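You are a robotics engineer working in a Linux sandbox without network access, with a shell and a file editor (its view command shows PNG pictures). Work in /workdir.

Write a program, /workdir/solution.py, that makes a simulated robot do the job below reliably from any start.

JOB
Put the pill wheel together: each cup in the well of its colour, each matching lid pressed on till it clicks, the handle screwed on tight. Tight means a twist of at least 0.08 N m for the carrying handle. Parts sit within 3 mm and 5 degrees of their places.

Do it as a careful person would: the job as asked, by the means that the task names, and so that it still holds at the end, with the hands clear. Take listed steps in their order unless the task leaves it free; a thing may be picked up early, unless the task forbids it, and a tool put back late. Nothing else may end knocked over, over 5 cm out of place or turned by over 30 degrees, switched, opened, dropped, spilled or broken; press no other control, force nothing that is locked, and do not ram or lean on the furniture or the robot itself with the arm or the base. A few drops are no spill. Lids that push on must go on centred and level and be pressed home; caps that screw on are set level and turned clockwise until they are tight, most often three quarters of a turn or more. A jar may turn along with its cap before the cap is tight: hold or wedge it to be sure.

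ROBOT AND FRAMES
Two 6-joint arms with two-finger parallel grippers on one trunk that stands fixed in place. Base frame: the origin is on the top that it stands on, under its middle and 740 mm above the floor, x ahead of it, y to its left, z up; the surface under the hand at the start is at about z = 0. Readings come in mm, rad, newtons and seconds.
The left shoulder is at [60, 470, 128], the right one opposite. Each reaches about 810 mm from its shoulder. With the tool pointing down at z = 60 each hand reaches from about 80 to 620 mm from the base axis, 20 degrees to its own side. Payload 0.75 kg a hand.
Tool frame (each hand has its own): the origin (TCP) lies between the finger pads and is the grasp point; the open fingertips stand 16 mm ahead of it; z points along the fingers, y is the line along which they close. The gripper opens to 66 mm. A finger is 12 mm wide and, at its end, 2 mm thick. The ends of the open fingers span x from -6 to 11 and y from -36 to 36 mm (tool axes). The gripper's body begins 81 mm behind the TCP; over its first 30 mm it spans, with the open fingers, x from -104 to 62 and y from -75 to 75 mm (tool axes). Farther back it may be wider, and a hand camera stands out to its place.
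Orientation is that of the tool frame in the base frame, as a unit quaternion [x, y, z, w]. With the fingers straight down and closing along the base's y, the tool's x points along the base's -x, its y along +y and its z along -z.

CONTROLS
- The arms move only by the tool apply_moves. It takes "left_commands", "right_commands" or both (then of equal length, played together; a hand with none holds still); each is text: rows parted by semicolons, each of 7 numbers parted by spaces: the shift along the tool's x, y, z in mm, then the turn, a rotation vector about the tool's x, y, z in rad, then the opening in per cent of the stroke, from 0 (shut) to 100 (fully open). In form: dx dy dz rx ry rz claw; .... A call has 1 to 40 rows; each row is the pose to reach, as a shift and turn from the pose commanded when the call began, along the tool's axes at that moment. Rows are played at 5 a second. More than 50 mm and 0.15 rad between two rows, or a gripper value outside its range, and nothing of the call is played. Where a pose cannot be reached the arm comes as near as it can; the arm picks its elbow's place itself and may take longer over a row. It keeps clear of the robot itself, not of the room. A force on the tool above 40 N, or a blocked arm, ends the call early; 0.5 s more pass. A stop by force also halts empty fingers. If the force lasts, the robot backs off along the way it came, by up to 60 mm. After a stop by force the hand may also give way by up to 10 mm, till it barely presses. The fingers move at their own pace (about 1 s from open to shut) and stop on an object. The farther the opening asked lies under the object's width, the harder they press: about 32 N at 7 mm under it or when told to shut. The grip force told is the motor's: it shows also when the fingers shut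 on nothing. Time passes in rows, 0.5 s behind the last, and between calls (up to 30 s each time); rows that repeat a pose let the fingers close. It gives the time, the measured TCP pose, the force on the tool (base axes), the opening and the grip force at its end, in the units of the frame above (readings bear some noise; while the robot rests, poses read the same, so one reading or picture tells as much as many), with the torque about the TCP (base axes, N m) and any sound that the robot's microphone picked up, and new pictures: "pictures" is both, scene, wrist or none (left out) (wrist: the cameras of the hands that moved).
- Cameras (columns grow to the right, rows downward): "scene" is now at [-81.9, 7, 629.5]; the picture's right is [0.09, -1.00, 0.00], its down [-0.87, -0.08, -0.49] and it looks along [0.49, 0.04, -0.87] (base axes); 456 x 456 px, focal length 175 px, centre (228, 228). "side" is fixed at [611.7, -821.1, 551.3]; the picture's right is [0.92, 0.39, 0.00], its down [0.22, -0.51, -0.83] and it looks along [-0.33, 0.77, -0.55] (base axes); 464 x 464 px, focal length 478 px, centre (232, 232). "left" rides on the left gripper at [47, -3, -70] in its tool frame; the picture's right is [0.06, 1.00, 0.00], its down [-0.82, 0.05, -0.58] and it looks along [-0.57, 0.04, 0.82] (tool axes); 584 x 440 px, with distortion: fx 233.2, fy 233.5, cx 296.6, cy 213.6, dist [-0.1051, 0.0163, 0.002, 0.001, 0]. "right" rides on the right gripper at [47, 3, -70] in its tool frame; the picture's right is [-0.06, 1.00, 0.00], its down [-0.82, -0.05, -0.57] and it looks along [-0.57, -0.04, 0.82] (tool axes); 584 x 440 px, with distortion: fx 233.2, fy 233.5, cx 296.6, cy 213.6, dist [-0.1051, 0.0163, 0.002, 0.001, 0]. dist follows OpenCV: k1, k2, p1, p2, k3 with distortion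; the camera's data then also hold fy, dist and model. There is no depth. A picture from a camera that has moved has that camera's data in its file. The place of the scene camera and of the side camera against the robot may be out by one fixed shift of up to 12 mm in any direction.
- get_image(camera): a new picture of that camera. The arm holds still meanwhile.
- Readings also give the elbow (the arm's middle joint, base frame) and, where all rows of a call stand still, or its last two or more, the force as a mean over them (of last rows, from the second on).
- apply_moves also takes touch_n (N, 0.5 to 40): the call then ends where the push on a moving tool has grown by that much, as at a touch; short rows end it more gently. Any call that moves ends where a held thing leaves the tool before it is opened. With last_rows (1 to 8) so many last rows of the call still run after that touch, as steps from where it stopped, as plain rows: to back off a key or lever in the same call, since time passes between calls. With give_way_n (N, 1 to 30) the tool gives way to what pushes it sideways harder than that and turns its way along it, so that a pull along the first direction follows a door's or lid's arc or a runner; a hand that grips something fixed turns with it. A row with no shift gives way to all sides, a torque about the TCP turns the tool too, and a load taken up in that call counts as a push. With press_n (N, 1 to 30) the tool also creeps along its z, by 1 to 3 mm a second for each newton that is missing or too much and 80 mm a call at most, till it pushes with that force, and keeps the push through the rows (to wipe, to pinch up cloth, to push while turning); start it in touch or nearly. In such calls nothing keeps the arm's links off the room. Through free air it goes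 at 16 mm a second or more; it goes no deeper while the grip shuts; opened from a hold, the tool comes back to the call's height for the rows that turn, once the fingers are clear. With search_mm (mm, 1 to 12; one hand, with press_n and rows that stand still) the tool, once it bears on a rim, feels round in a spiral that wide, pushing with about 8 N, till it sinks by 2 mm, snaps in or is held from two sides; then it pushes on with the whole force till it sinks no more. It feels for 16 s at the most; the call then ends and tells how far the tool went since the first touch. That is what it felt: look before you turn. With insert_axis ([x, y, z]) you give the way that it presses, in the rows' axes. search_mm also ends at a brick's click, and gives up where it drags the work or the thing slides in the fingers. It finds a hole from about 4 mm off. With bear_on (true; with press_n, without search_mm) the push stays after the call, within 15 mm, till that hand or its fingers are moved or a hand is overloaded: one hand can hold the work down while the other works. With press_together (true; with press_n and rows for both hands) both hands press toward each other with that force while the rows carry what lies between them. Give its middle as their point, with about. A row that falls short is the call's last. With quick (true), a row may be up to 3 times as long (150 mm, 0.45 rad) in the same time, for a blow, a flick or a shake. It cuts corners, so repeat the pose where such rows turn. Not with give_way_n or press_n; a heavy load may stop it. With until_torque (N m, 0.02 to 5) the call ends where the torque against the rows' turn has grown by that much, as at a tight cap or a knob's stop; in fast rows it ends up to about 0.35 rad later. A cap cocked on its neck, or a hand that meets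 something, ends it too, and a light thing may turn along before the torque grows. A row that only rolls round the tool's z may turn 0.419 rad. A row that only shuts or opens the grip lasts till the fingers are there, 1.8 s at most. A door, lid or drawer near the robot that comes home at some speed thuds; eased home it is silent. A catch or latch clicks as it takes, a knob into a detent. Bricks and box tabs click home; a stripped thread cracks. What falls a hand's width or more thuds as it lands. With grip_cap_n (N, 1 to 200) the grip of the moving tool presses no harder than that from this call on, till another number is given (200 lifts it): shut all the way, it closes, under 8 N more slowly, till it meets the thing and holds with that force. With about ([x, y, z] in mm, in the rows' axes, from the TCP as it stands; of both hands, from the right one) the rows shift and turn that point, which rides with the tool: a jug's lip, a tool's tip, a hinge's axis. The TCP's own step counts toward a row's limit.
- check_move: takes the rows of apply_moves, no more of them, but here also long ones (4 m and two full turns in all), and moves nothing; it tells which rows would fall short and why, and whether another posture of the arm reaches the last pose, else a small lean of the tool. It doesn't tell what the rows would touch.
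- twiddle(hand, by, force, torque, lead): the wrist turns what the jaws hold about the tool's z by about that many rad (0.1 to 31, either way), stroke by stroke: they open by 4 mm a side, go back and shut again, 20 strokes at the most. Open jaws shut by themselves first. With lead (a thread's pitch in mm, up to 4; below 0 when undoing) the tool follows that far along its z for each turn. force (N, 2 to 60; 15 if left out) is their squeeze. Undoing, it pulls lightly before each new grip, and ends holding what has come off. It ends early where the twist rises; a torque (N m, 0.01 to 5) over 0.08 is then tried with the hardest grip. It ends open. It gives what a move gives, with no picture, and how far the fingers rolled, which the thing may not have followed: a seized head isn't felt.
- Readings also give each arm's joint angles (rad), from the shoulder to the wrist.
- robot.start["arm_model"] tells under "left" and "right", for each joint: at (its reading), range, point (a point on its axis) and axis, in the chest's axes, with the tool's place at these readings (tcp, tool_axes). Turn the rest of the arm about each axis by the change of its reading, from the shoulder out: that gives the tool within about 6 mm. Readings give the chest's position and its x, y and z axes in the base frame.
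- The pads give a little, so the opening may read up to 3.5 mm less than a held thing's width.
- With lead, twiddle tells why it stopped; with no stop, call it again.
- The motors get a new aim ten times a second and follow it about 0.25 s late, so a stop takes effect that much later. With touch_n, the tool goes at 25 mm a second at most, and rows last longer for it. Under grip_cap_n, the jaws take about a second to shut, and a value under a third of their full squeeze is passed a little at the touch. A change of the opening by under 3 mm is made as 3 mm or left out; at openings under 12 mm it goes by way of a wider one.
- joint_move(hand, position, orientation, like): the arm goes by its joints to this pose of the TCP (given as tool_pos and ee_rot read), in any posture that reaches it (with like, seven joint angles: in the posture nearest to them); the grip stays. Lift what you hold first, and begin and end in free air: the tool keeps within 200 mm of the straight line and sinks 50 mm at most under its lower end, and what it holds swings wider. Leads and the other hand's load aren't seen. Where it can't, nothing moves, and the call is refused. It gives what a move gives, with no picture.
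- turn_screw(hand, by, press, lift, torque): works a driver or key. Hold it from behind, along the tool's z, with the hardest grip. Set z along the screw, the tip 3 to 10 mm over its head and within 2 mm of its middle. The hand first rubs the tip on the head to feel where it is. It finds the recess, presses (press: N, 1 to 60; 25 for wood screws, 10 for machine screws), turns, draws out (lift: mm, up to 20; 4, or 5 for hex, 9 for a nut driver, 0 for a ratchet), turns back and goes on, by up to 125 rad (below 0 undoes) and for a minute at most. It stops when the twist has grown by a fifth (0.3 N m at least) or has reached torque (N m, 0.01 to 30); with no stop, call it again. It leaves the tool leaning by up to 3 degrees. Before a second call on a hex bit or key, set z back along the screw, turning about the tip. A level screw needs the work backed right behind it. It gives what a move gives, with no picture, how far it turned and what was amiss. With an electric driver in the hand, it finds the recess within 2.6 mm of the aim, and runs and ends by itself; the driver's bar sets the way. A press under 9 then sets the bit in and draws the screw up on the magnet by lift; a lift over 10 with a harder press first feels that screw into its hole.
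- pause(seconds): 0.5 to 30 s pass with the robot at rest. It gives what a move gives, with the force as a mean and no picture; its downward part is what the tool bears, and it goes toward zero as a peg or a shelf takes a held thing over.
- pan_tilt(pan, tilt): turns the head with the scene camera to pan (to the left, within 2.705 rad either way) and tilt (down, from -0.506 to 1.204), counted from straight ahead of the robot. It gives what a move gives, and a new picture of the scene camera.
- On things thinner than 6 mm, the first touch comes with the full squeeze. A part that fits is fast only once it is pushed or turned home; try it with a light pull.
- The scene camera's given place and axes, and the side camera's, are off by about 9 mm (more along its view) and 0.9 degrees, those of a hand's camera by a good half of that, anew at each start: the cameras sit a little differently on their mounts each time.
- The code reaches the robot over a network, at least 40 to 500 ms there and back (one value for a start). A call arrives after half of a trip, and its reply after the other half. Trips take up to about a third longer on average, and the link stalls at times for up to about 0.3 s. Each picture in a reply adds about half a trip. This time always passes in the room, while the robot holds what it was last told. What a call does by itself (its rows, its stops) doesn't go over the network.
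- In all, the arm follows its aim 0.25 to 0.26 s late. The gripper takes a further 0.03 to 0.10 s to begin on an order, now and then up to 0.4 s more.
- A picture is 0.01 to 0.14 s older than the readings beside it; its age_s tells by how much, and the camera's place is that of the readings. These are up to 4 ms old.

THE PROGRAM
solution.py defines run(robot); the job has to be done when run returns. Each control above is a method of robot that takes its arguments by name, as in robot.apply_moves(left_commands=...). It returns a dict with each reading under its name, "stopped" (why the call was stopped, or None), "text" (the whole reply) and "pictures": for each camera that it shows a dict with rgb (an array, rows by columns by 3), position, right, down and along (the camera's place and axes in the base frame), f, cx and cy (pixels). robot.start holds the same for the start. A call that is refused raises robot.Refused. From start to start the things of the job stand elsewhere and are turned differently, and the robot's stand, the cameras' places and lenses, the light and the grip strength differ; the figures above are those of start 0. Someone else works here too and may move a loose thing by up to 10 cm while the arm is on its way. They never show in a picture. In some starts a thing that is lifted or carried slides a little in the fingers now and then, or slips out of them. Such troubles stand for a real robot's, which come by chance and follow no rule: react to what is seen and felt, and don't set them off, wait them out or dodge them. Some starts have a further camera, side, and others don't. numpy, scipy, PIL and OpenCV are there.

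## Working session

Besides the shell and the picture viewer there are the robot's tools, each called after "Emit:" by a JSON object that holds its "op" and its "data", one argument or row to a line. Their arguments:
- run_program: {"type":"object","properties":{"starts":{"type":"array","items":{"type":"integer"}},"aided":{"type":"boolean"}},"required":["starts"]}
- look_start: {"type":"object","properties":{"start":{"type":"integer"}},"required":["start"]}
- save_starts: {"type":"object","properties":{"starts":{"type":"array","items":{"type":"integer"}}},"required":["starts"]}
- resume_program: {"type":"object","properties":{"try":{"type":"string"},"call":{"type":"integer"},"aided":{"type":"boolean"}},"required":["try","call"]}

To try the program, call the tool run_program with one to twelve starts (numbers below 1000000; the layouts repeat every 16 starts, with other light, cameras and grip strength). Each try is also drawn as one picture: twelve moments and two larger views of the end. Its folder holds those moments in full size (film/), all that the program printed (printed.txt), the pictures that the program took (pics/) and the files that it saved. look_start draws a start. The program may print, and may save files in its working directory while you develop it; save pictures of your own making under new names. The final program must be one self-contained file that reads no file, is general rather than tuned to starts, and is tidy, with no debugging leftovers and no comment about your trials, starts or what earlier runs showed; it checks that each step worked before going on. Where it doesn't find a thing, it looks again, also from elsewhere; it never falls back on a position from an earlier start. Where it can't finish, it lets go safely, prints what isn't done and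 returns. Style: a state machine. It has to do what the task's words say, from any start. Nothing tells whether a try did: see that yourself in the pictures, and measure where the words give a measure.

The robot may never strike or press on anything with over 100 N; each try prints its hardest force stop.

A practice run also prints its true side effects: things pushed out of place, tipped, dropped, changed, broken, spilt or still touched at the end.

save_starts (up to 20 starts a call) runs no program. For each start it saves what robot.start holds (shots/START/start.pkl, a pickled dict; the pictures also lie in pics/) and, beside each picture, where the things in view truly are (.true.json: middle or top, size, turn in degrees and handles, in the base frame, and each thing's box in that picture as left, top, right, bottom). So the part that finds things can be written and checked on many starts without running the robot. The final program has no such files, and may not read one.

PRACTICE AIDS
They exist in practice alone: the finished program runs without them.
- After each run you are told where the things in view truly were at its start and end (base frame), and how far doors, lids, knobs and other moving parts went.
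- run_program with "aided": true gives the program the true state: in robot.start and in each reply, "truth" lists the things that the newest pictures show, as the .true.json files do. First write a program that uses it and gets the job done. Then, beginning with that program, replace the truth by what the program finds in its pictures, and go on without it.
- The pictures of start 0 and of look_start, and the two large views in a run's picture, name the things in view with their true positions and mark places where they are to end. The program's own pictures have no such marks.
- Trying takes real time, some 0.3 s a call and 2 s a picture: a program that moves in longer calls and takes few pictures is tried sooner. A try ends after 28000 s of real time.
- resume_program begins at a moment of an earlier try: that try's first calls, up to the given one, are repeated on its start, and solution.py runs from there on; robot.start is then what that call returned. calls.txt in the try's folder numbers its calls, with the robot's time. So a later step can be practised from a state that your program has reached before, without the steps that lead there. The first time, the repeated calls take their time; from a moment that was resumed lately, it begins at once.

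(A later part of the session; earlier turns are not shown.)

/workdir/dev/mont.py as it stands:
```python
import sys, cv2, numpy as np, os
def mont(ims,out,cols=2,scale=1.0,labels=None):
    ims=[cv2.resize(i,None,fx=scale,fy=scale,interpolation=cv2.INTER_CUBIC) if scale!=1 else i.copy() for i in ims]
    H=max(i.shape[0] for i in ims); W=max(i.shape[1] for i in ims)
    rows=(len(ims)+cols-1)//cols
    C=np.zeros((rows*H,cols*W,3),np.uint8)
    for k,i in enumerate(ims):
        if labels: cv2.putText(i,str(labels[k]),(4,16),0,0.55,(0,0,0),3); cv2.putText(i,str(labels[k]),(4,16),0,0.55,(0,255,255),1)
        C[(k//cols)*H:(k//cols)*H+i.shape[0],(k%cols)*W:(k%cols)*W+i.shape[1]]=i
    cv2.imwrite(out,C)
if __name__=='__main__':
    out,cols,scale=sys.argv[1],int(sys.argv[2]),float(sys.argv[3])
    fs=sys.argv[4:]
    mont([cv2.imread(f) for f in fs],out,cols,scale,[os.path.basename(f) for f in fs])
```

View /workdir/dev/a.png

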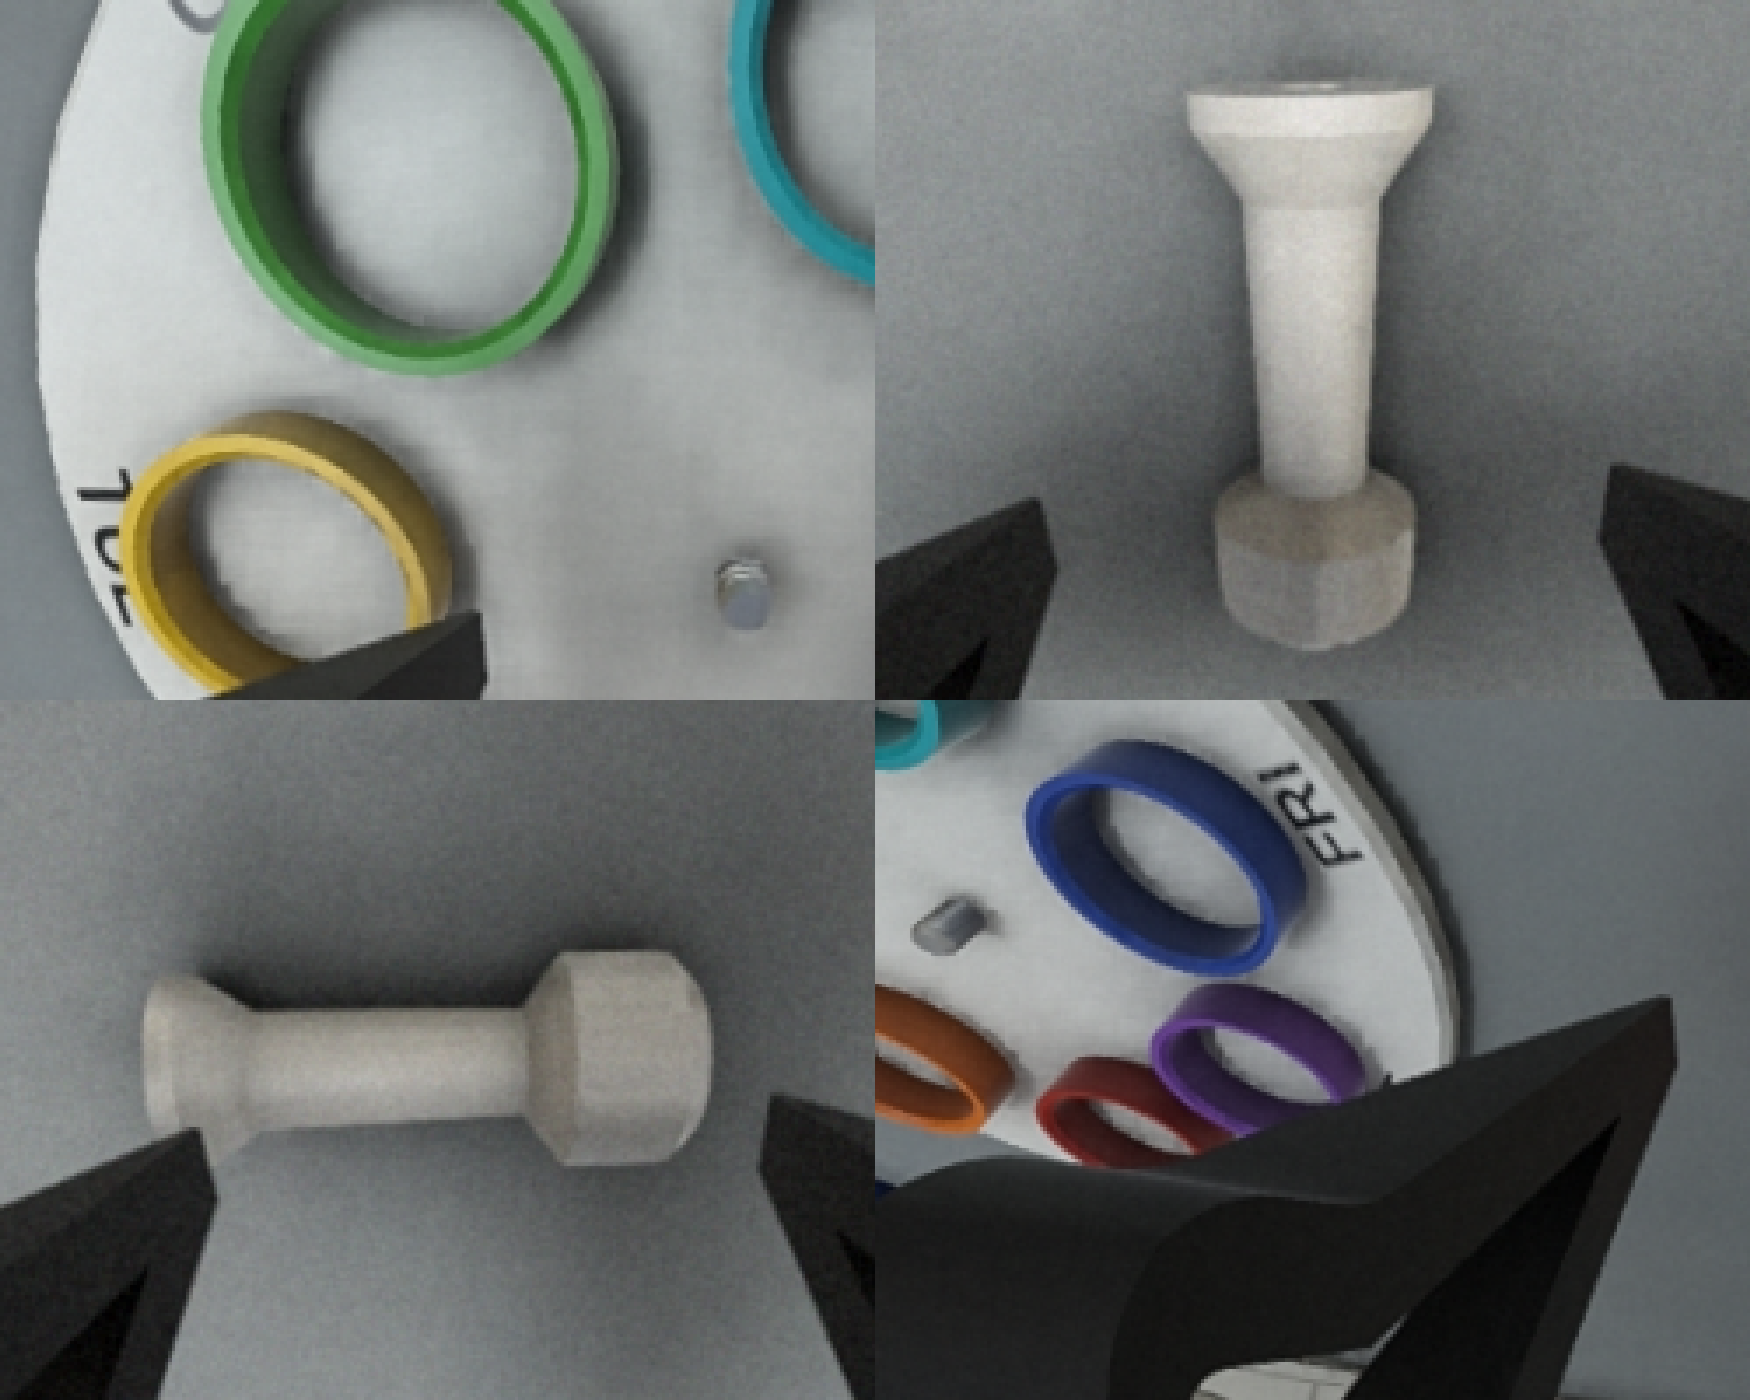

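```bash
cd /workdir && cat > dev/kin.py <<'EOF'
import numpy as np
from scipy.spatial.transform import Rotation as Rot
def rotm(v): return Rot.from_rotvec(v).as_matrix()
def rotv(R): return Rot.from_matrix(R).as_rotvec()
J=[0,1,3,4,5,6]
class Kin:
    def __init__(s,start,h):
        m=start['arm_model'][h]; c=np.array(start['chest position'])
        s.q0=np.array(m['at'])[J]; s.pt=np.array(m['point'])[J]+c
        a=np.array(m['axis'])[J]; s.ax=a/np.linalg.norm(a,axis=1)[:,None]
        s.p=np.array(m['tcp'])+c; s.R=Rot.from_matrix(np.array(m['tool_axes']).T).as_matrix()
        s.rng=np.array(m['range'])[J]
    def fk(s,q,full=False):
        R=np.eye(3); t=np.zeros(3); axs=[]; pts=[]
        for i in range(6):
            axs.append(R@s.ax[i]); pts.append(R@s.pt[i]+t)
            Ri=rotm(s.ax[i]*(q[i]-s.q0[i])); t=t+R@(s.pt[i]-Ri@s.pt[i]); R=R@Ri
        p=R@s.p+t; R=R@s.R
        if full: return p,R,np.array(axs),np.array(pts)
        return p,R
    def jac(s,q):
        p,R,a,pt=s.fk(q,True)
        return np.vstack([np.cross(a,p-pt).T,a.T])
    def ik(s,p,R,q):
        q=np.array(q,float)
        for _ in range(60):
            p1,R1=s.fk(q); e=np.r_[p-p1,rotv(R@R1.T)*200]
            if np.linalg.norm(e)<1e-3: break
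            Jm=s.jac(q); Jm[3:]*=200
            d=np.linalg.solve(Jm.T@Jm+1*np.eye(6),Jm.T@e); q+=d*min(1,0.3/abs(d).max())
        return q
EOF
python3 -c "
import sys; sys.path.insert(0,'dev')
from kin import *
import pickle
np.set_printoptions(precision=3,suppress=True,linewidth=200)
s=pickle.load(open('shots/0/start.pkl','rb'))
L=pickle.load(open('runs/002_start0/log.pkl','rb'))
K={h:Kin(s,h) for h in ('left','right')}
print(np.linalg.norm(np.diff(np.vstack([K['left'].pt,K['left'].p]),axis=0),axis=1))
for tag,r in L:
    if 'cmd' in r:
        h,p,qq=r['cmd']; k=K[h]
        q=np.array(r[h+'_joint angles'])[J]
        p1,R1=k.fk(q)
        qc=k.ik(p,Rot.from_quat(qq).as_matrix(),q)
        print(tag,p1-r[h+'_tool_pos'],np.degrees(rotv(R1@Rot.from_quat(r[h+'_ee_rot']).as_matrix().T)),'q-qc',q-qc)
"
cat > solution.py <<'EOF'
import numpy as np, pickle, time
from scipy.spatial.transform import Rotation as Rot

LOG=[]
def run(robot):
    s=robot.start
    LOG.append(('start',s))
    W=np.array([t for t in s['truth'] if t['name']=='pill wheel'][0]['centre'])
    cmd={}
    def rec(tag,r,h):
        r['cmd']=(h,cmd[h][0].copy(),cmd[h][1].as_quat()); LOG.append((tag,r))
        if 'reach' in r['text'] or r['stopped']: print(tag,r['text'])
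        return r
    def jm(h,p,R):
        r=robot.joint_move(hand=h,position=list(map(float,p)),orientation=list(map(float,R.as_quat())))
        cmd[h]=(np.array(p,float),R); print(r['text']); return rec('jm',r,h)
    def go(tag,h,p,R,claw=100,pics='none',hold=0,**kw):
        p0,R0=cmd[h]
        d=R0.inv().apply(np.array(p,float)-p0); rv=(R0.inv()*R).as_rotvec()
        n=int(max(1,np.ceil(np.linalg.norm(d)/30),np.ceil(np.linalg.norm(rv)/0.12)))
        rows=[list(d*(i+1)/n)+list(rv*(i+1)/n)+[claw] for i in range(n)]
        rows+= [rows[-1]]*hold
        txt=';'.join(' '.join('%.5f'%v for v in r) for r in rows)
        r=robot.apply_moves(**{h+'_commands':txt},pictures=pics,**kw)
        cmd[h]=(np.array(p,float),R)
        return rec(tag,r,h)
    D=Rot.from_quat([0,1,0,0])
    def down(yaw,tilt=0): return Rot.from_euler('z',yaw,degrees=True)*D*Rot.from_euler('y',tilt,degrees=True)
    S={'left':np.array([60,470.]),'right':np.array([60,-470.])}
    def az(h,p): d=np.array(p[:2])-S[h]; return np.degrees(np.arctan2(d[1],d[0]))
    jm('right',[300,-400,200],down(0))
    for h in ('left','right'):
        p=np.array([W[0],W[1],90.]); u=p[:2]-S[h]; u/=np.linalg.norm(u); p[:2]-=20*u
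        a=az(h,p); R=down(a)
        jm(h,p+[0,0,60],R)
        go('first',h,p,R,pics='wrist')
        for k in range(3): rec('pause',robot.pause(seconds=1.0),h)
        axes={'rad':np.r_[u,0],'tan':np.r_[-u[1],u[0],0],'z':np.array([0,0,1.])}
        for name,ax in axes.items():
            seq=list(range(2,13,2))+list(range(10,-13,-2))+list(range(-10,1,2))
            for i,v in enumerate(seq):
                go(name,h,p+ax*v,R,pics='wrist' if h=='left' and i%2==1 else 'none')
        jm(h,p+[0,0,60],R)
        jm(h,[300,400 if h=='left' else -400,200],down(0))
    pickle.dump(LOG,open('log.pkl','wb'))
EOF
```

```text
[ 48.    305.881 199.973 100.061 104.708  95.005]
go right [ 300 -330  200] [0.144 0.189 0.521] [-0.005 -0.     0.112] q-qc [ 0.003  0.012 -0.008  0.002  0.006  0.005]
go left [330 -21 160] [-0.455 -0.092 -0.216] [ 0.059  0.028 -0.072] q-qc [-0.003 -0.074  0.133 -0.001 -0.065 -0.004]
go left [330 -21 100] [-0.024 -0.284  0.3  ] [-0.026 -0.012  0.043] q-qc [-0.003  0.044 -0.021 -0.001  0.015 -0.002]
go left [330 -21  60] [-0.373 -0.127  0.009] [ 0.06  -0.002 -0.014] q-qc [-0.002  0.032 -0.019 -0.001  0.012 -0.002]
go left [330 -21 100] [-0.136 -0.171  0.061] [ 0.051  0.021 -0.025] q-qc [ 0.     0.031 -0.001 -0.002  0.002  0.004]
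go left [330 -21 100] [-0.061 -0.225 -0.21 ] [-0.078 -0.116 -0.04 ] q-qc [ 0.     0.029  0.007 -0.004 -0.003  0.008]
go left [330 -21 100] [ 0.345  0.171 -0.341] [ 0.013 -0.06   0.052] q-qc [ 0.     0.03  -0.007 -0.006  0.005 -0.001]
go left [330 -21 100] [-0.05  -0.024 -0.502] [0.035 0.126 0.013] q-qc [ 0.051 -0.048  0.    -0.16  -0.126  0.238]
go left [310 187 120] [ 0.156 -0.104 -0.04 ] [ 0.074 -0.063 -0.025] q-qc [ 0.26  -0.074  0.131 -0.256 -0.05   0.583]
go left [310 187  70] [-0.429  0.334 -0.003] [ 0.065  0.043 -0.056] q-qc [ 0.228 -0.102  0.127 -0.277 -0.054  0.594]
go left [310 187  70] [-0.322  0.308 -0.418] [ 0.126  0.143 -0.029] q-qc [ 0.228 -0.098  0.127 -0.277 -0.054  0.597]
go left [310 187  70] [ 0.123  0.061 -0.389] [0.009 0.057 0.044] q-qc [ 0.226 -0.098  0.127 -0.275 -0.058  0.596]
go right [ 366 -295  100] [-0.362 -0.069 -0.269] [-0.105  0.02   0.113] q-qc [ 0.001 -0.01   0.006  0.003  0.007  0.002]
go right [ 366 -295   60] [0.296 0.187 0.454] [-0.002 -0.093  0.094] q-qc [ 0.001 -0.01  -0.009  0.002  0.007  0.002]
go right [ 366 -295   60] [ 0.128 -0.117 -0.091] [-0.007 -0.002 -0.008] q-qc [ 0.    -0.007 -0.004  0.006  0.     0.004]
go right [ 187 -256   60] [0.081 0.246 0.111] [ 0.082 -0.007 -0.058] q-qc [-0.004  0.015 -0.015 -0.003  0.01  -0.003]
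```

Emit:
{"op": "run_program", "data": {
  "starts": [0,3],
  "aided": true
}}

```text
start 0: the program ran to its end; ended at 143 s after 159 calls; force stops 0; side effects: none; picture: runs/003_start0/film.png
truly, at the start (base frame, mm): pill wheel middle [326.0, -21.0, 11.0], turned 100.0 degrees; pill cup middle [188.0, 183.0, 20.0], turned -118.0 degrees; pill cup middle [310.0, 187.0, 20.0], turned -37.0 degrees; pill cup middle [361.0, 253.0, 20.0], turned 29.0 degrees; pill cup middle [239.0, 414.0, 20.0], turned 25.0 degrees; pill cup middle [303.0, 379.0, 20.0], turned 116.0 degrees; pill cup middle [188.0, 265.0, 20.0], turned -61.0 degrees; pill cup middle [516.0, 275.0, 20.0], turned -74.0 degrees; pill cup lid middle [579.0, -352.0, 7.0], turned 150.0 degrees; pill cup lid middle [144.0, -125.0, 7.0], turned -174.0 degrees; pill cup lid middle [127.0, -333.0, 7.0], turned -3.0 degrees; pill cup lid middle [187.0, -256.0, 7.0], turned -150.0 degrees; pill cup lid middle [555.0, -250.0, 7.0], turned 178.0 degrees; pill cup lid middle [487.0, -164.0, 7.0], turned -168.0 degrees; pill cup lid middle [118.0, -194.0, 7.0], turned -10.0 degrees; carrying handle middle [366.0, -295.0, 16.0], turned -96.0 degrees
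truly, at the end (base frame, mm): pill wheel middle [326.0, -21.0, 11.0], turned 100.0 degrees; pill cup middle [188.0, 183.0, 20.0], turned -118.0 degrees; pill cup middle [310.0, 187.0, 20.0], turned -37.0 degrees; pill cup middle [361.0, 253.0, 20.0], turned 29.0 degrees; pill cup middle [239.0, 414.0, 20.0], turned 25.0 degrees; pill cup middle [303.0, 379.0, 20.0], turned 116.0 degrees; pill cup middle [188.0, 265.0, 20.0], turned -61.0 degrees; pill cup middle [516.0, 275.0, 20.0], turned -74.0 degrees; pill cup lid middle [579.0, -352.0, 7.0], turned 150.0 degrees; pill cup lid middle [144.0, -125.0, 7.0], turned -174.0 degrees; pill cup lid middle [127.0, -333.0, 7.0], turned -3.0 degrees; pill cup lid middle [187.0, -256.0, 7.0], turned -150.0 degrees; pill cup lid middle [555.0, -250.0, 7.0], turned 178.0 degrees; pill cup lid middle [487.0, -164.0, 7.0], turned -168.0 degrees; pill cup lid middle [118.0, -194.0, 7.0], turned -10.0 degrees; carrying handle middle [366.0, -295.0, 16.0], turned -96.0 degrees
force: 0.1
right_joint angles: [0.288, -0.335, 0.0, 2.03, -0.002, 1.471, 0.288]
right_elbow: [19.8, -481.9, 431.0]
chest position: [-0.0, 0.0, 128.0]
chest axes: [[1.0, 0.0001, 0.0], [-0.0001, 1.0, 0.0], [0.0, 0.0, 1.0]]
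head pan, tilt: [0.089, 1.054]
t: 75.2
left_tool_pos: [301.0, 398.5, 193.7]
left_ee_rot: [0.004, 1.0, 0.004, -0.015]
left_contact_force: [3.7, -1.4, 1.3]
left_torque: [0.01, 0.07, -0.02]
left_gripper_width: 66.1
left_gripper_force: 0.1
left_joint angles: [0.288, -0.326, 0.0, 2.025, 0.0, 1.477, 0.281]
left_elbow: [22.0, 480.9, 431.0]
right_tool_pos: [316.0, -41.3, 143.0]
right_ee_rot: [-0.492, 0.871, -0.005, -0.007]
right_contact_force: [-3.3, -4.2, -1.8]
right_torque: [0.06, -0.06, -0.05]
right_gripper_width: 66.1
right_gripper_force: 0.0
right_joint angles: [1.033, 0.529, 0.0, 1.089, -0.002, 1.541, 0.003]
right_elbow: [164.0, -296.1, 357.0]
chest position: [-0.0, 0.0, 128.0]
chest axes: [[1.0, 0.0, 0.0], [0.0, 1.0, 0.0], [0.0, 0.0, 1.0]]
head pan, tilt: [0.089, 1.054]
t: 140.7
left_tool_pos: [301.0, 398.5, 193.6]
left_ee_rot: [0.004, 1.0, 0.004, -0.015]
left_contact_force: [2.8, -2.2, 1.3]
left_torque: [-0.02, 0.08, -0.01]
left_gripper_width: 66.1
left_gripper_force: 0.0
left_joint angles: [0.288, -0.328, 0.0, 2.025, 0.0, 1.477, 0.281]
left_elbow: [22.0, 480.9, 431.0]
right_tool_pos: [315.8, -39.8, 123.2]
right_ee_rot: [-0.495, 0.869, -0.014, -0.023]
right_contact_force: [-0.6, -0.3, -2.4]
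right_torque: [0.08, -0.01, -0.02]
right_gripper_width: 66.1
right_gripper_force: 0.1
right_joint angles: [1.035, 0.571, 0.0, 1.086, -0.002, 1.539, 0.0]
right_elbow: [168.0, -287.0, 348.1]
chest position: [-0.0, 0.0, 128.0]
chest axes: [[1.0, 0.0, 0.0], [0.0, 1.0, 0.0], [0.0, 0.0, 1.0]]
head pan, tilt: [0.089, 1.054]
t: 142.6
left_tool_pos: [301.0, 398.5, 193.6]
left_ee_rot: [0.004, 1.0, 0.004, -0.015]
left_contact_force: [3.3, -0.2, 2.0]
left_torque: [0.02, 0.07, -0.04]
left_gripper_width: 66.1
left_gripper_force: 0.0
left_joint angles: [0.288, -0.328, 0.0, 2.025, 0.0, 1.477, 0.281]
left_elbow: [22.0, 480.9, 431.0]
right_tool_pos: [301.1, -398.8, 194.8]
right_ee_rot: [-0.006, 1.0, -0.005, -0.013]
right_contact_force: [2.6, 0.7, 1.6]
right_torque: [-0.03, 0.12, 0.02]
right_gripper_width: 66.1
right_gripper_force: 0.0
right_joint angles: [0.29, -0.33, 0.0, 2.025, -0.002, 1.475, 0.279]
right_elbow: [20.9, -481.9, 430.8]
chest position: [-0.0, 0.0, 128.0]
chest axes: [[1.0, -0.0001, 0.0], [0.0001, 1.0, 0.0], [0.0, 0.0, 1.0]]
head pan, tilt: [0.089, 1.054]

start 3: the program ran to its end; ended at 133 s after 159 calls; force stops 0; side effects: none; picture: runs/003_start3/film.png
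truly, at the start (base frame, mm): pill wheel middle [265.0, -43.0, 11.0], turned -38.0 degrees; pill cup middle [275.0, 214.0, 20.0], turned -18.0 degrees; pill cup middle [98.0, 246.0, 20.0], turned -159.0 degrees; pill cup middle [324.0, 317.0, 20.0], turned -129.0 degrees; pill cup middle [469.0, 173.0, 20.0], turned -36.0 degrees; pill cup middle [406.0, 339.0, 20.0], turned 52.0 degrees; pill cup middle [346.0, 190.0, 20.0], turned 66.0 degrees; pill cup middle [215.0, 387.0, 20.0], turned -147.0 degrees; pill cup lid middle [306.0, -343.0, 7.0], turned 133.0 degrees; pill cup lid middle [419.0, -333.0, 7.0], turned 103.0 degrees; pill cup lid middle [179.0, -276.0, 7.0], turned -77.0 degrees; pill cup lid middle [397.0, -408.0, 7.0], turned 68.0 degrees; pill cup lid middle [478.0, -198.0, 7.0], turned 95.0 degrees; pill cup lid middle [487.0, -284.0, 7.0], turned 15.0 degrees; pill cup lid middle [270.0, -253.0, 7.0], turned 108.0 degrees; carrying handle middle [379.0, -260.0, 16.0], turned -7.0 degrees
truly, at the end (base frame, mm): pill wheel middle [251.0, 28.0, 11.0], turned -37.0 degrees; pill cup middle [275.0, 214.0, 20.0], turned -18.0 degrees; pill cup middle [98.0, 246.0, 20.0], turned -159.0 degrees; pill cup middle [324.0, 317.0, 20.0], turned -129.0 degrees; pill cup middle [469.0, 173.0, 20.0], turned -36.0 degrees; pill cup middle [406.0, 339.0, 20.0], turned 52.0 degrees; pill cup middle [346.0, 190.0, 20.0], turned 66.0 degrees; pill cup middle [215.0, 387.0, 20.0], turned -147.0 degrees; pill cup lid middle [306.0, -343.0, 7.0], turned 133.0 degrees; pill cup lid middle [419.0, -333.0, 7.0], turned 103.0 degrees; pill cup lid middle [179.0, -276.0, 7.0], turned -77.0 degrees; pill cup lid middle [397.0, -408.0, 7.0], turned 68.0 degrees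; pill cup lid middle [478.0, -198.0, 7.0], turned 95.0 degrees; pill cup lid middle [487.0, -284.0, 7.0], turned 15.0 degrees; pill cup lid middle [270.0, -253.0, 7.0], turned 108.0 degrees; carrying handle middle [379.0, -260.0, 16.0], turned -7.0 degrees
ipper_force: 0.1
right_joint angles: [0.288, -0.333, 0.0, 2.026, 0.0, 1.473, 0.29]
right_elbow: [20.0, -482.1, 430.9]
chest position: [-0.1, -0.0, 128.0]
chest axes: [[1.0, 0.0001, 0.0], [-0.0001, 1.0, 0.0], [0.0, 0.0, 1.0]]
head pan, tilt: [0.059, 1.07]
t: 69.9
left_tool_pos: [300.3, 398.6, 194.9]
left_ee_rot: [0.003, 1.0, 0.004, -0.012]
left_contact_force: [3.1, -1.9, 1.9]
left_torque: [0.02, 0.09, 0.01]
left_gripper_width: 65.9
left_gripper_force: 0.1
left_joint angles: [0.288, -0.333, 0.0, 2.026, 0.002, 1.475, 0.281]
left_elbow: [20.0, 482.1, 431.0]
right_tool_pos: [255.6, -66.2, 143.9]
right_ee_rot: [-0.531, 0.848, -0.005, -0.01]
right_contact_force: [-2.9, -5.2, -1.2]
right_torque: [-0.1, 0.0, -0.01]
right_gripper_width: 65.9
right_gripper_force: 0.1
right_joint angles: [1.119, 0.342, 0.0, 1.386, 0.002, 1.438, -0.002]
right_elbow: [128.9, -328.9, 390.8]
chest position: [-0.1, -0.0, 128.0]
chest axes: [[1.0, 0.0, 0.0], [0.0, 1.0, 0.0], [0.0, 0.0, 1.0]]
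head pan, tilt: [0.059, 1.07]
t: 131.4
left_tool_pos: [300.3, 398.6, 194.8]
left_ee_rot: [0.003, 1.0, 0.004, -0.012]
left_contact_force: [3.4, -0.5, 2.2]
left_torque: [-0.02, 0.12, -0.04]
left_gripper_width: 65.9
left_gripper_force: 0.1
left_joint angles: [0.288, -0.333, 0.0, 2.026, 0.002, 1.475, 0.281]
left_elbow: [20.0, 482.1, 431.0]
right_tool_pos: [256.2, -64.1, 127.0]
right_ee_rot: [-0.533, 0.846, -0.013, -0.022]
right_contact_force: [-0.1, -0.4, -2.2]
right_torque: [0.09, -0.05, 0.0]
right_gripper_width: 65.9
right_gripper_force: 0.1
right_joint angles: [1.121, 0.38, 0.0, 1.384, 0.002, 1.429, -0.005]
right_elbow: [132.9, -319.8, 384.1]
chest position: [-0.1, -0.0, 128.0]
chest axes: [[1.0, 0.0, 0.0], [0.0, 1.0, 0.0], [0.0, 0.0, 1.0]]
head pan, tilt: [0.059, 1.07]
t: 133.1
left_tool_pos: [300.3, 398.6, 194.8]
left_ee_rot: [0.003, 1.0, 0.004, -0.012]
left_contact_force: [3.2, -1.9, 1.7]
left_torque: [0.01, 0.11, 0.01]
left_gripper_width: 65.9
left_gripper_force: 0.0
left_joint angles: [0.288, -0.333, 0.0, 2.026, 0.002, 1.475, 0.281]
left_elbow: [20.0, 482.1, 431.0]
right_tool_pos: [302.8, -398.2, 194.9]
right_ee_rot: [-0.004, 1.0, -0.003, -0.009]
right_contact_force: [3.7, 0.1, 1.4]
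right_torque: [0.0, -0.09, 0.01]
right_gripper_width: 65.9
right_gripper_force: 0.1
right_joint angles: [0.286, -0.33, 0.0, 2.023, 0.0, 1.468, 0.278]
right_elbow: [21.1, -482.1, 431.0]
chest position: [-0.1, -0.0, 128.0]
chest axes: [[1.0, -0.0001, 0.0], [0.0001, 1.0, 0.0], [0.0, 0.0, 1.0]]
head pan, tilt: [0.059, 1.07]
```

```bash
cd /workdir && python3 -c "import matplotlib; print(matplotlib.__version__)"; cat > dev/an1.py <<'EOF'
import sys; sys.path.insert(0,'dev')
from kin import *
import pickle
np.set_printoptions(precision=1,suppress=True,linewidth=200)
L=pickle.load(open(sys.argv[1],'rb'))
s=L[0][1]
K={h:Kin(s,h) for h in ('left','right')}
base=None
for tag,r in L[1:]:
    h,p,qq=r['cmd']; k=K[h]
    if h!=sys.argv[2]: continue
    q=np.array(r[h+'_joint angles'])[J]
    qc=k.ik(p,Rot.from_quat(qq).as_matrix(),q)
    if tag=='first':
        base=p; u=np.r_[p[:2]-k.pt[0,:2],0]; u/=np.linalg.norm(u); B=np.array([u,[-u[1],u[0],0],[0,0,1]]); q00=qc
    if base is None: continue
    print(tag[:3],'%.1f'%r['t'],(B@(p-base)).round(0)+0,B@(np.array(r[h+'_tool_pos'])-base),(1000*(q-qc)).round(0).astype(int)[[0,1,2,4]],(B@np.array(r[h+'_contact_force'])).round(0).astype(int))
EOF
python3 dev/an1.py runs/003_start0/log.pkl left
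```

```text
fir 4.0 [0. 0. 0.] [-0.7  0.8 -1.8] [-1  5 -4  7] [1 1 2]
pau 5.7 [0. 0. 0.] [-1.   0.7 -2.7] [-1  5 -1  4] [2 0 1]
pau 7.3 [0. 0. 0.] [-1.   0.7 -2.7] [-1  5 -1  4] [ 0 -1  2]
pau 8.9 [0. 0. 0.] [-1.   0.7 -2.7] [-1  5 -1  4] [ 1 -1  2]
rad 9.7 [2. 0. 0.] [-0.6  0.8 -6.7] [-1  4 14 -4] [-7  0 -1]
rad 10.5 [4. 0. 0.] [ 1.6  0.5 -7.2] [-1  6 16 -6] [-7  0 -1]
rad 11.4 [6. 0. 0.] [ 3.7  0.5 -6.6] [-1  4 15 -5] [-8  0 -1]
rad 12.4 [8. 0. 0.] [ 5.6  0.7 -7.2] [-1  5 16 -7] [-8  1 -1]
rad 13.3 [10.  0.  0.] [ 7.2  0.6 -6.8] [-1  2 19 -7] [-7  1 -1]
rad 14.1 [12.  0.  0.] [ 9.   0.6 -6.5] [-1  1 21 -7] [-8  1 -1]
rad 15.1 [10.  0.  0.] [ 8.4  0.5 -7.6] [-1 11  5  0] [0 0 1]
rad 15.9 [8. 0. 0.] [  6.3   0.5 -12.4] [-1 22  2  1] [ 2 -1  2]
rad 16.7 [6. 0. 0.] [  3.6   0.7 -18. ] [-1 32  2  2] [ 5 -1  1]
rad 17.5 [4. 0. 0.] [  1.1   0.6 -23.7] [-1 42  4  1] [7 0 0]
rad 18.4 [2. 0. 0.] [ -1.3   0.7 -27.7] [-1 51  0  3] [8 0 0]
rad 19.1 [0. 0. 0.] [ -3.9   0.6 -27.7] [-1 51  3  2] [8 0 0]
rad 20.0 [-2.  0.  0.] [ -5.4   0.5 -27.6] [-1 51  0  3] [8 0 0]
rad 20.8 [-4.  0.  0.] [ -7.9   0.8 -26.7] [-1 48  4  3] [ 7 -1  0]
rad 21.7 [-6.  0.  0.] [ -8.7   0.7 -27.1] [-1 53 -4  5] [8 0 0]
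rad 22.5 [-8.  0.  0.] [-11.3   0.7 -27.4] [-1 52  0  3] [8 0 1]
rad 23.4 [-10.   0.   0.] [-13.3   0.7 -26.5] [-1 52 -2  5] [8 1 0]
rad 24.2 [-12.   0.   0.] [-14.6   0.6 -26.4] [-1 51 -4  6] [7 0 0]
rad 25.1 [-10.   0.   0.] [-14.6   0.6 -26.5] [-1 43 11  0] [ 3  0 -1]
rad 25.9 [-8.  0.  0.] [-12.3   0.4 -23.3] [-1 34 15 -6] [-2 -1 -2]
rad 26.7 [-6.  0.  0.] [-10.1   0.4 -19.1] [-1 25 17 -7] [-3  0 -1]
rad 27.6 [-4.  0.  0.] [ -7.    0.7 -13.5] [-1 16 14 -6] [-5  0 -1]
rad 28.4 [-2.  0.  0.] [-4.8  0.5 -8.7] [-1  7 15 -6] [-6  0  0]
rad 29.2 [0. 0. 0.] [-3.   0.3 -6.1] [-1  2 20 -7] [-7  0  0]
tan 30.1 [0. 2. 0.] [-2.2  0.6 -6.1] [ 3  5 11 -3] [-7 -1 -1]
tan 30.9 [0. 4. 0.] [-2.4  2.5 -6.1] [ 3  5 11 -3] [-4  0 -1]
tan 31.8 [0. 6. 0.] [-2.1  4.2 -6. ] [ 3  5 11 -3] [-5  0 -1]
tan 32.6 [0. 8. 0.] [-2.1  6.2 -6. ] [ 4  4 11 -3] [-5 -1  0]
tan 33.5 [ 0. 10.  0.] [-2.3  8.1 -6. ] [ 3  4 12 -3] [-5  0 -1]
tan 34.3 [ 0. 12.  0.] [-2.4 10.  -5.9] [ 4  4 12 -3] [-5  0  0]
tan 35.2 [ 0. 10.  0.] [-2.4 10.1 -5.9] [ 0  4 12 -3] [-3  0  0]
tan 36.0 [0. 8. 0.] [-2.3  8.7 -5.9] [-1  4 11 -3] [-4  0  0]
tan 36.8 [0. 6. 0.] [-2.5  7.2 -6.1] [-2  5 11 -3] [-4  0  0]
tan 37.6 [0. 4. 0.] [-2.2  5.3 -6.1] [-2  5 11 -3] [-5  1  0]
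tan 38.5 [0. 2. 0.] [-2.3  3.4 -6.1] [-2  5 11 -3] [-4  0  0]
tan 39.3 [0. 0. 0.] [-2.2  1.  -6.5] [-1  7 11 -3] [-7  1 -1]
tan 40.2 [ 0. -2.  0.] [-2.2 -0.3 -6.4] [-3  7 11 -3] [-3  0  0]
tan 41.0 [ 0. -4.  0.] [-2.5 -3.2 -6.5] [-2  7 11 -3] [-6  0  0]
tan 41.9 [ 0. -6.  0.] [-2.3 -4.5 -6.8] [-3  7 11 -3] [-3  1  0]
tan 42.7 [ 0. -8.  0.] [-2.3 -7.  -6.4] [-2  4 11 -3] [-4  0 -1]
tan 43.5 [  0. -10.   0.] [-2.5 -9.6 -6.5] [ 0  4 11 -3] [-5  0  0]
tan 44.3 [  0. -12.   0.] [ -2.5 -10.8  -6.5] [-2  4 12 -3] [-3  0  1]
tan 45.2 [  0. -10.   0.] [ -2.5 -11.   -6.5] [ 1  4 11 -3] [-3  0  0]
tan 46.0 [ 0. -8.  0.] [-2.4 -9.2 -6.5] [ 4  6 11 -3] [-4  1 -1]
tan 46.9 [ 0. -6.  0.] [-2.6 -7.9 -6.7] [ 4  7 11 -3] [-4  0  0]
tan 47.7 [ 0. -4.  0.] [-2.5 -6.  -6.4] [ 4  7 11 -3] [-6  0 -1]
tan 48.5 [ 0. -2.  0.] [-2.6 -3.7 -6.6] [ 2  7 11 -3] [-5  0  0]
tan 49.4 [0. 0. 0.] [-2.3 -1.5 -6.6] [ 3  7 11 -3] [-5  1  0]
z 50.2 [0. 0. 2.] [-2.5 -1.5 -6.4] [ 3  8 16 -7] [-7  0  0]
z 51.1 [0. 0. 4.] [-2.6 -1.2 -4.8] [ 3  8 16 -6] [-5 -1  0]
z 52.0 [0. 0. 6.] [-3.  -0.9 -3.4] [ 1  9 16 -5] [-5  0 -1]
z 52.8 [0. 0. 8.] [-2.9 -1.  -2.7] [ 1 10 18 -8] [-6  0 -1]
z 53.6 [ 0.  0. 10.] [-2.1 -1.1  1.6] [ 1 10  9 -2] [-6 -1 -2]
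z 54.5 [ 0.  0. 12.] [-2.3 -1.   2.5] [ 1 11 14 -4] [-6  0  0]
z 55.4 [ 0.  0. 10.] [-2.4 -1.   2.7] [ 1 10  6  2] [-2  0  0]
z 56.2 [0. 0. 8.] [-1.5 -0.9  2.5] [ 1 10  1  6] [1 0 1]
z 57.1 [0. 0. 6.] [-1.1 -0.7  1.3] [1 9 0 3] [2 0 2]
z 57.9 [0. 0. 4.] [-0.8 -0.8 -0.1] [ 1  8 -1  4] [2 1 2]
z 58.8 [0. 0. 2.] [-0.6 -0.8 -1.1] [ 1  8 -3  5] [1 0 2]
z 59.6 [0. 0. 0.] [-1.9 -0.8 -5.3] [1 7 6 0] [1 0 2]
z 60.6 [ 0.  0. -2.] [-1.4 -0.8 -5.5] [1 6 3 3] [1 0 1]
z 61.4 [ 0.  0. -4.] [-1.3 -1.  -6.9] [1 5 1 4] [2 0 1]
z 62.2 [ 0.  0. -6.] [-1.1 -0.8 -8.3] [1 4 3 3] [ 1 -1  1]
z 63.1 [ 0.  0. -8.] [ -1.1  -0.9 -10.8] [1 5 0 3] [1 1 1]
z 64.0 [  0.   0. -10.] [ -1.6  -0.9 -13.1] [1 4 4 2] [0 0 1]
z 64.8 [  0.   0. -12.] [ -1.5  -0.9 -14.6] [1 2 5 2] [ 1 -1  1]
z 65.7 [  0.   0. -10.] [ -1.5  -0.9 -14.6] [ 1  4  9 -3] [-2  0  0]
z 66.5 [ 0.  0. -8.] [ -2.3  -0.8 -14.5] [ 1  5 14 -5] [-5  0 -1]
z 67.4 [ 0.  0. -6.] [ -2.7  -0.7 -13.4] [ 1  6 14 -4] [-6  0 -1]
z 68.2 [ 0.  0. -4.] [ -2.7  -1.  -12.6] [ 1  7 17 -7] [-7  0  0]
z 69.1 [ 0.  0. -2.] [ -2.8  -1.  -11.7] [ 1  8 19 -9] [-5  0 -1]
z 69.9 [0. 0. 0.] [-2.1 -0.9 -7.7] [ 1  9 11 -3] [-7  0  0]
jm 71.0 [ 0.  0. 60.] [-1.7 -0.8 49.9] [  1   6  23 -11] [-7  0 -3]
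jm 73.3 [-363.  178.  110.] [-360.4  178.   104. ] [ 7 29 -4  6] [2 3 3]Traceback (most recent call last):
  File "<string>", line 1, in <module>
    import matplotlib; print(matplotlib.__version__)
    ^^^^^^^^^^^^^^^^^
ModuleNotFoundError: No module named 'matplotlib'
```

```bash
cd /workdir && cat > dev/an2.py <<'EOF'
import sys; sys.path.insert(0,'dev')
from kin import *
import pickle
np.set_printoptions(precision=3,suppress=True,linewidth=200)
for f in sys.argv[1:]:
  L=pickle.load(open(f,'rb')); s=L[0][1]
  K={h:Kin(s,h) for h in ('left','right')}
  for hh in K:
    E=[];T=[]
    for tag,r in L[1:]:
        h,p,qq=r['cmd']; k=K[h]
        if h!=hh or tag=='jm': continue
        q=np.array(r[h+'_joint angles'])[J]
        qc=k.ik(p,Rot.from_quat(qq).as_matrix(),q)
        Jm=k.jac(q); Jm[:3]/=1000
        E.append(q-qc); T.append(Jm.T@np.r_[r[h+'_contact_force'],r[h+'_torque']])
    E=np.array(E);T=np.array(T)
    print(f,hh,q)
    for i in range(6):
        c=np.polyfit(E[:,i],T[:,i],1); print(i,c,np.std(T[:,i]-np.polyval(c,E[:,i])).round(3),(1000*np.percentile(E[:,i],[3,97])).round(1))
EOF
python3 dev/an2.py runs/003_start0/log.pkl runs/003_start3/log.pkl
python3 -c "
import pickle, cv2, numpy as np, sys
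sys.path.insert(0,'dev')
from mont import mont
ims=[]
for i in range(4,16):
    s=pickle.load(open(f'shots/{i}/start.pkl','rb'))
    ims.append(s['pictures']['scene']['rgb'][:,:,::-1].copy())
mont(ims,'dev/a.png',4,1.0,list(range(4,16)))
"
```

```text
runs/003_start0/log.pkl left [1.075 0.714 0.97  0.    1.475 0.002]
0 [17.195 -0.03 ] 0.24 [-2.4  4. ]
1 [-11.02    0.237] 0.557 [ 2.2 51.7]
2 [157.782  -0.91 ] 0.587 [-3.5 18.7]
3 [759.996  -0.008] 0.096 [0. 0.]
4 [-164.522    0.141] 0.529 [-7.3  5.7]
5 [1.449 0.006] 0.018 [-4.3  3.8]
runs/003_start0/log.pkl right [ 1.035  0.571  1.239 -0.002  1.36   0.   ]
0 [11.49  -0.041] 0.246 [-2.1  5. ]
1 [-7.656  0.222] 0.505 [ 4.5 46.1]
2 [147.441  -0.555] 0.446 [-4.4 16.2]
3 [-175.324   -0.357] 0.102 [-2.1 -2. ]
4 [-135.268    0.326] 0.379 [-5.4  7.3]
5 [ 4.071 -0.005] 0.023 [-1.9  7.4]
runs/003_start3/log.pkl left [1.192 0.695 1.026 0.    1.447 0.002]
0 [20.588 -0.014] 0.28 [-3.4  6.1]
1 [-15.415   0.444] 0.647 [ 4. 48.]
2 [156.012  -0.999] 0.608 [-3.8 22.2]
3 [2432.651   -0.016] 0.107 [0. 0.]
4 [-171.86    -0.153] 0.557 [-9.7  4.8]
5 [1.386 0.004] 0.022 [-1.7  6.2]
runs/003_start3/log.pkl right [ 1.121  0.405  1.511  0.002  1.255 -0.005]
0 [13.306  0.003] 0.209 [-5.1  2. ]
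1 [2.085 0.048] 0.486 [ 0.7 42. ]
2 [139.966  -0.67 ] 0.44 [-3.6 18.5]
3 [3060.451   -6.281] 0.088 [2.  2.1]
4 [-116.998    0.227] 0.418 [-4.9  7. ]
5 [3.163 0.006] 0.018 [-7.9  0.2]
```

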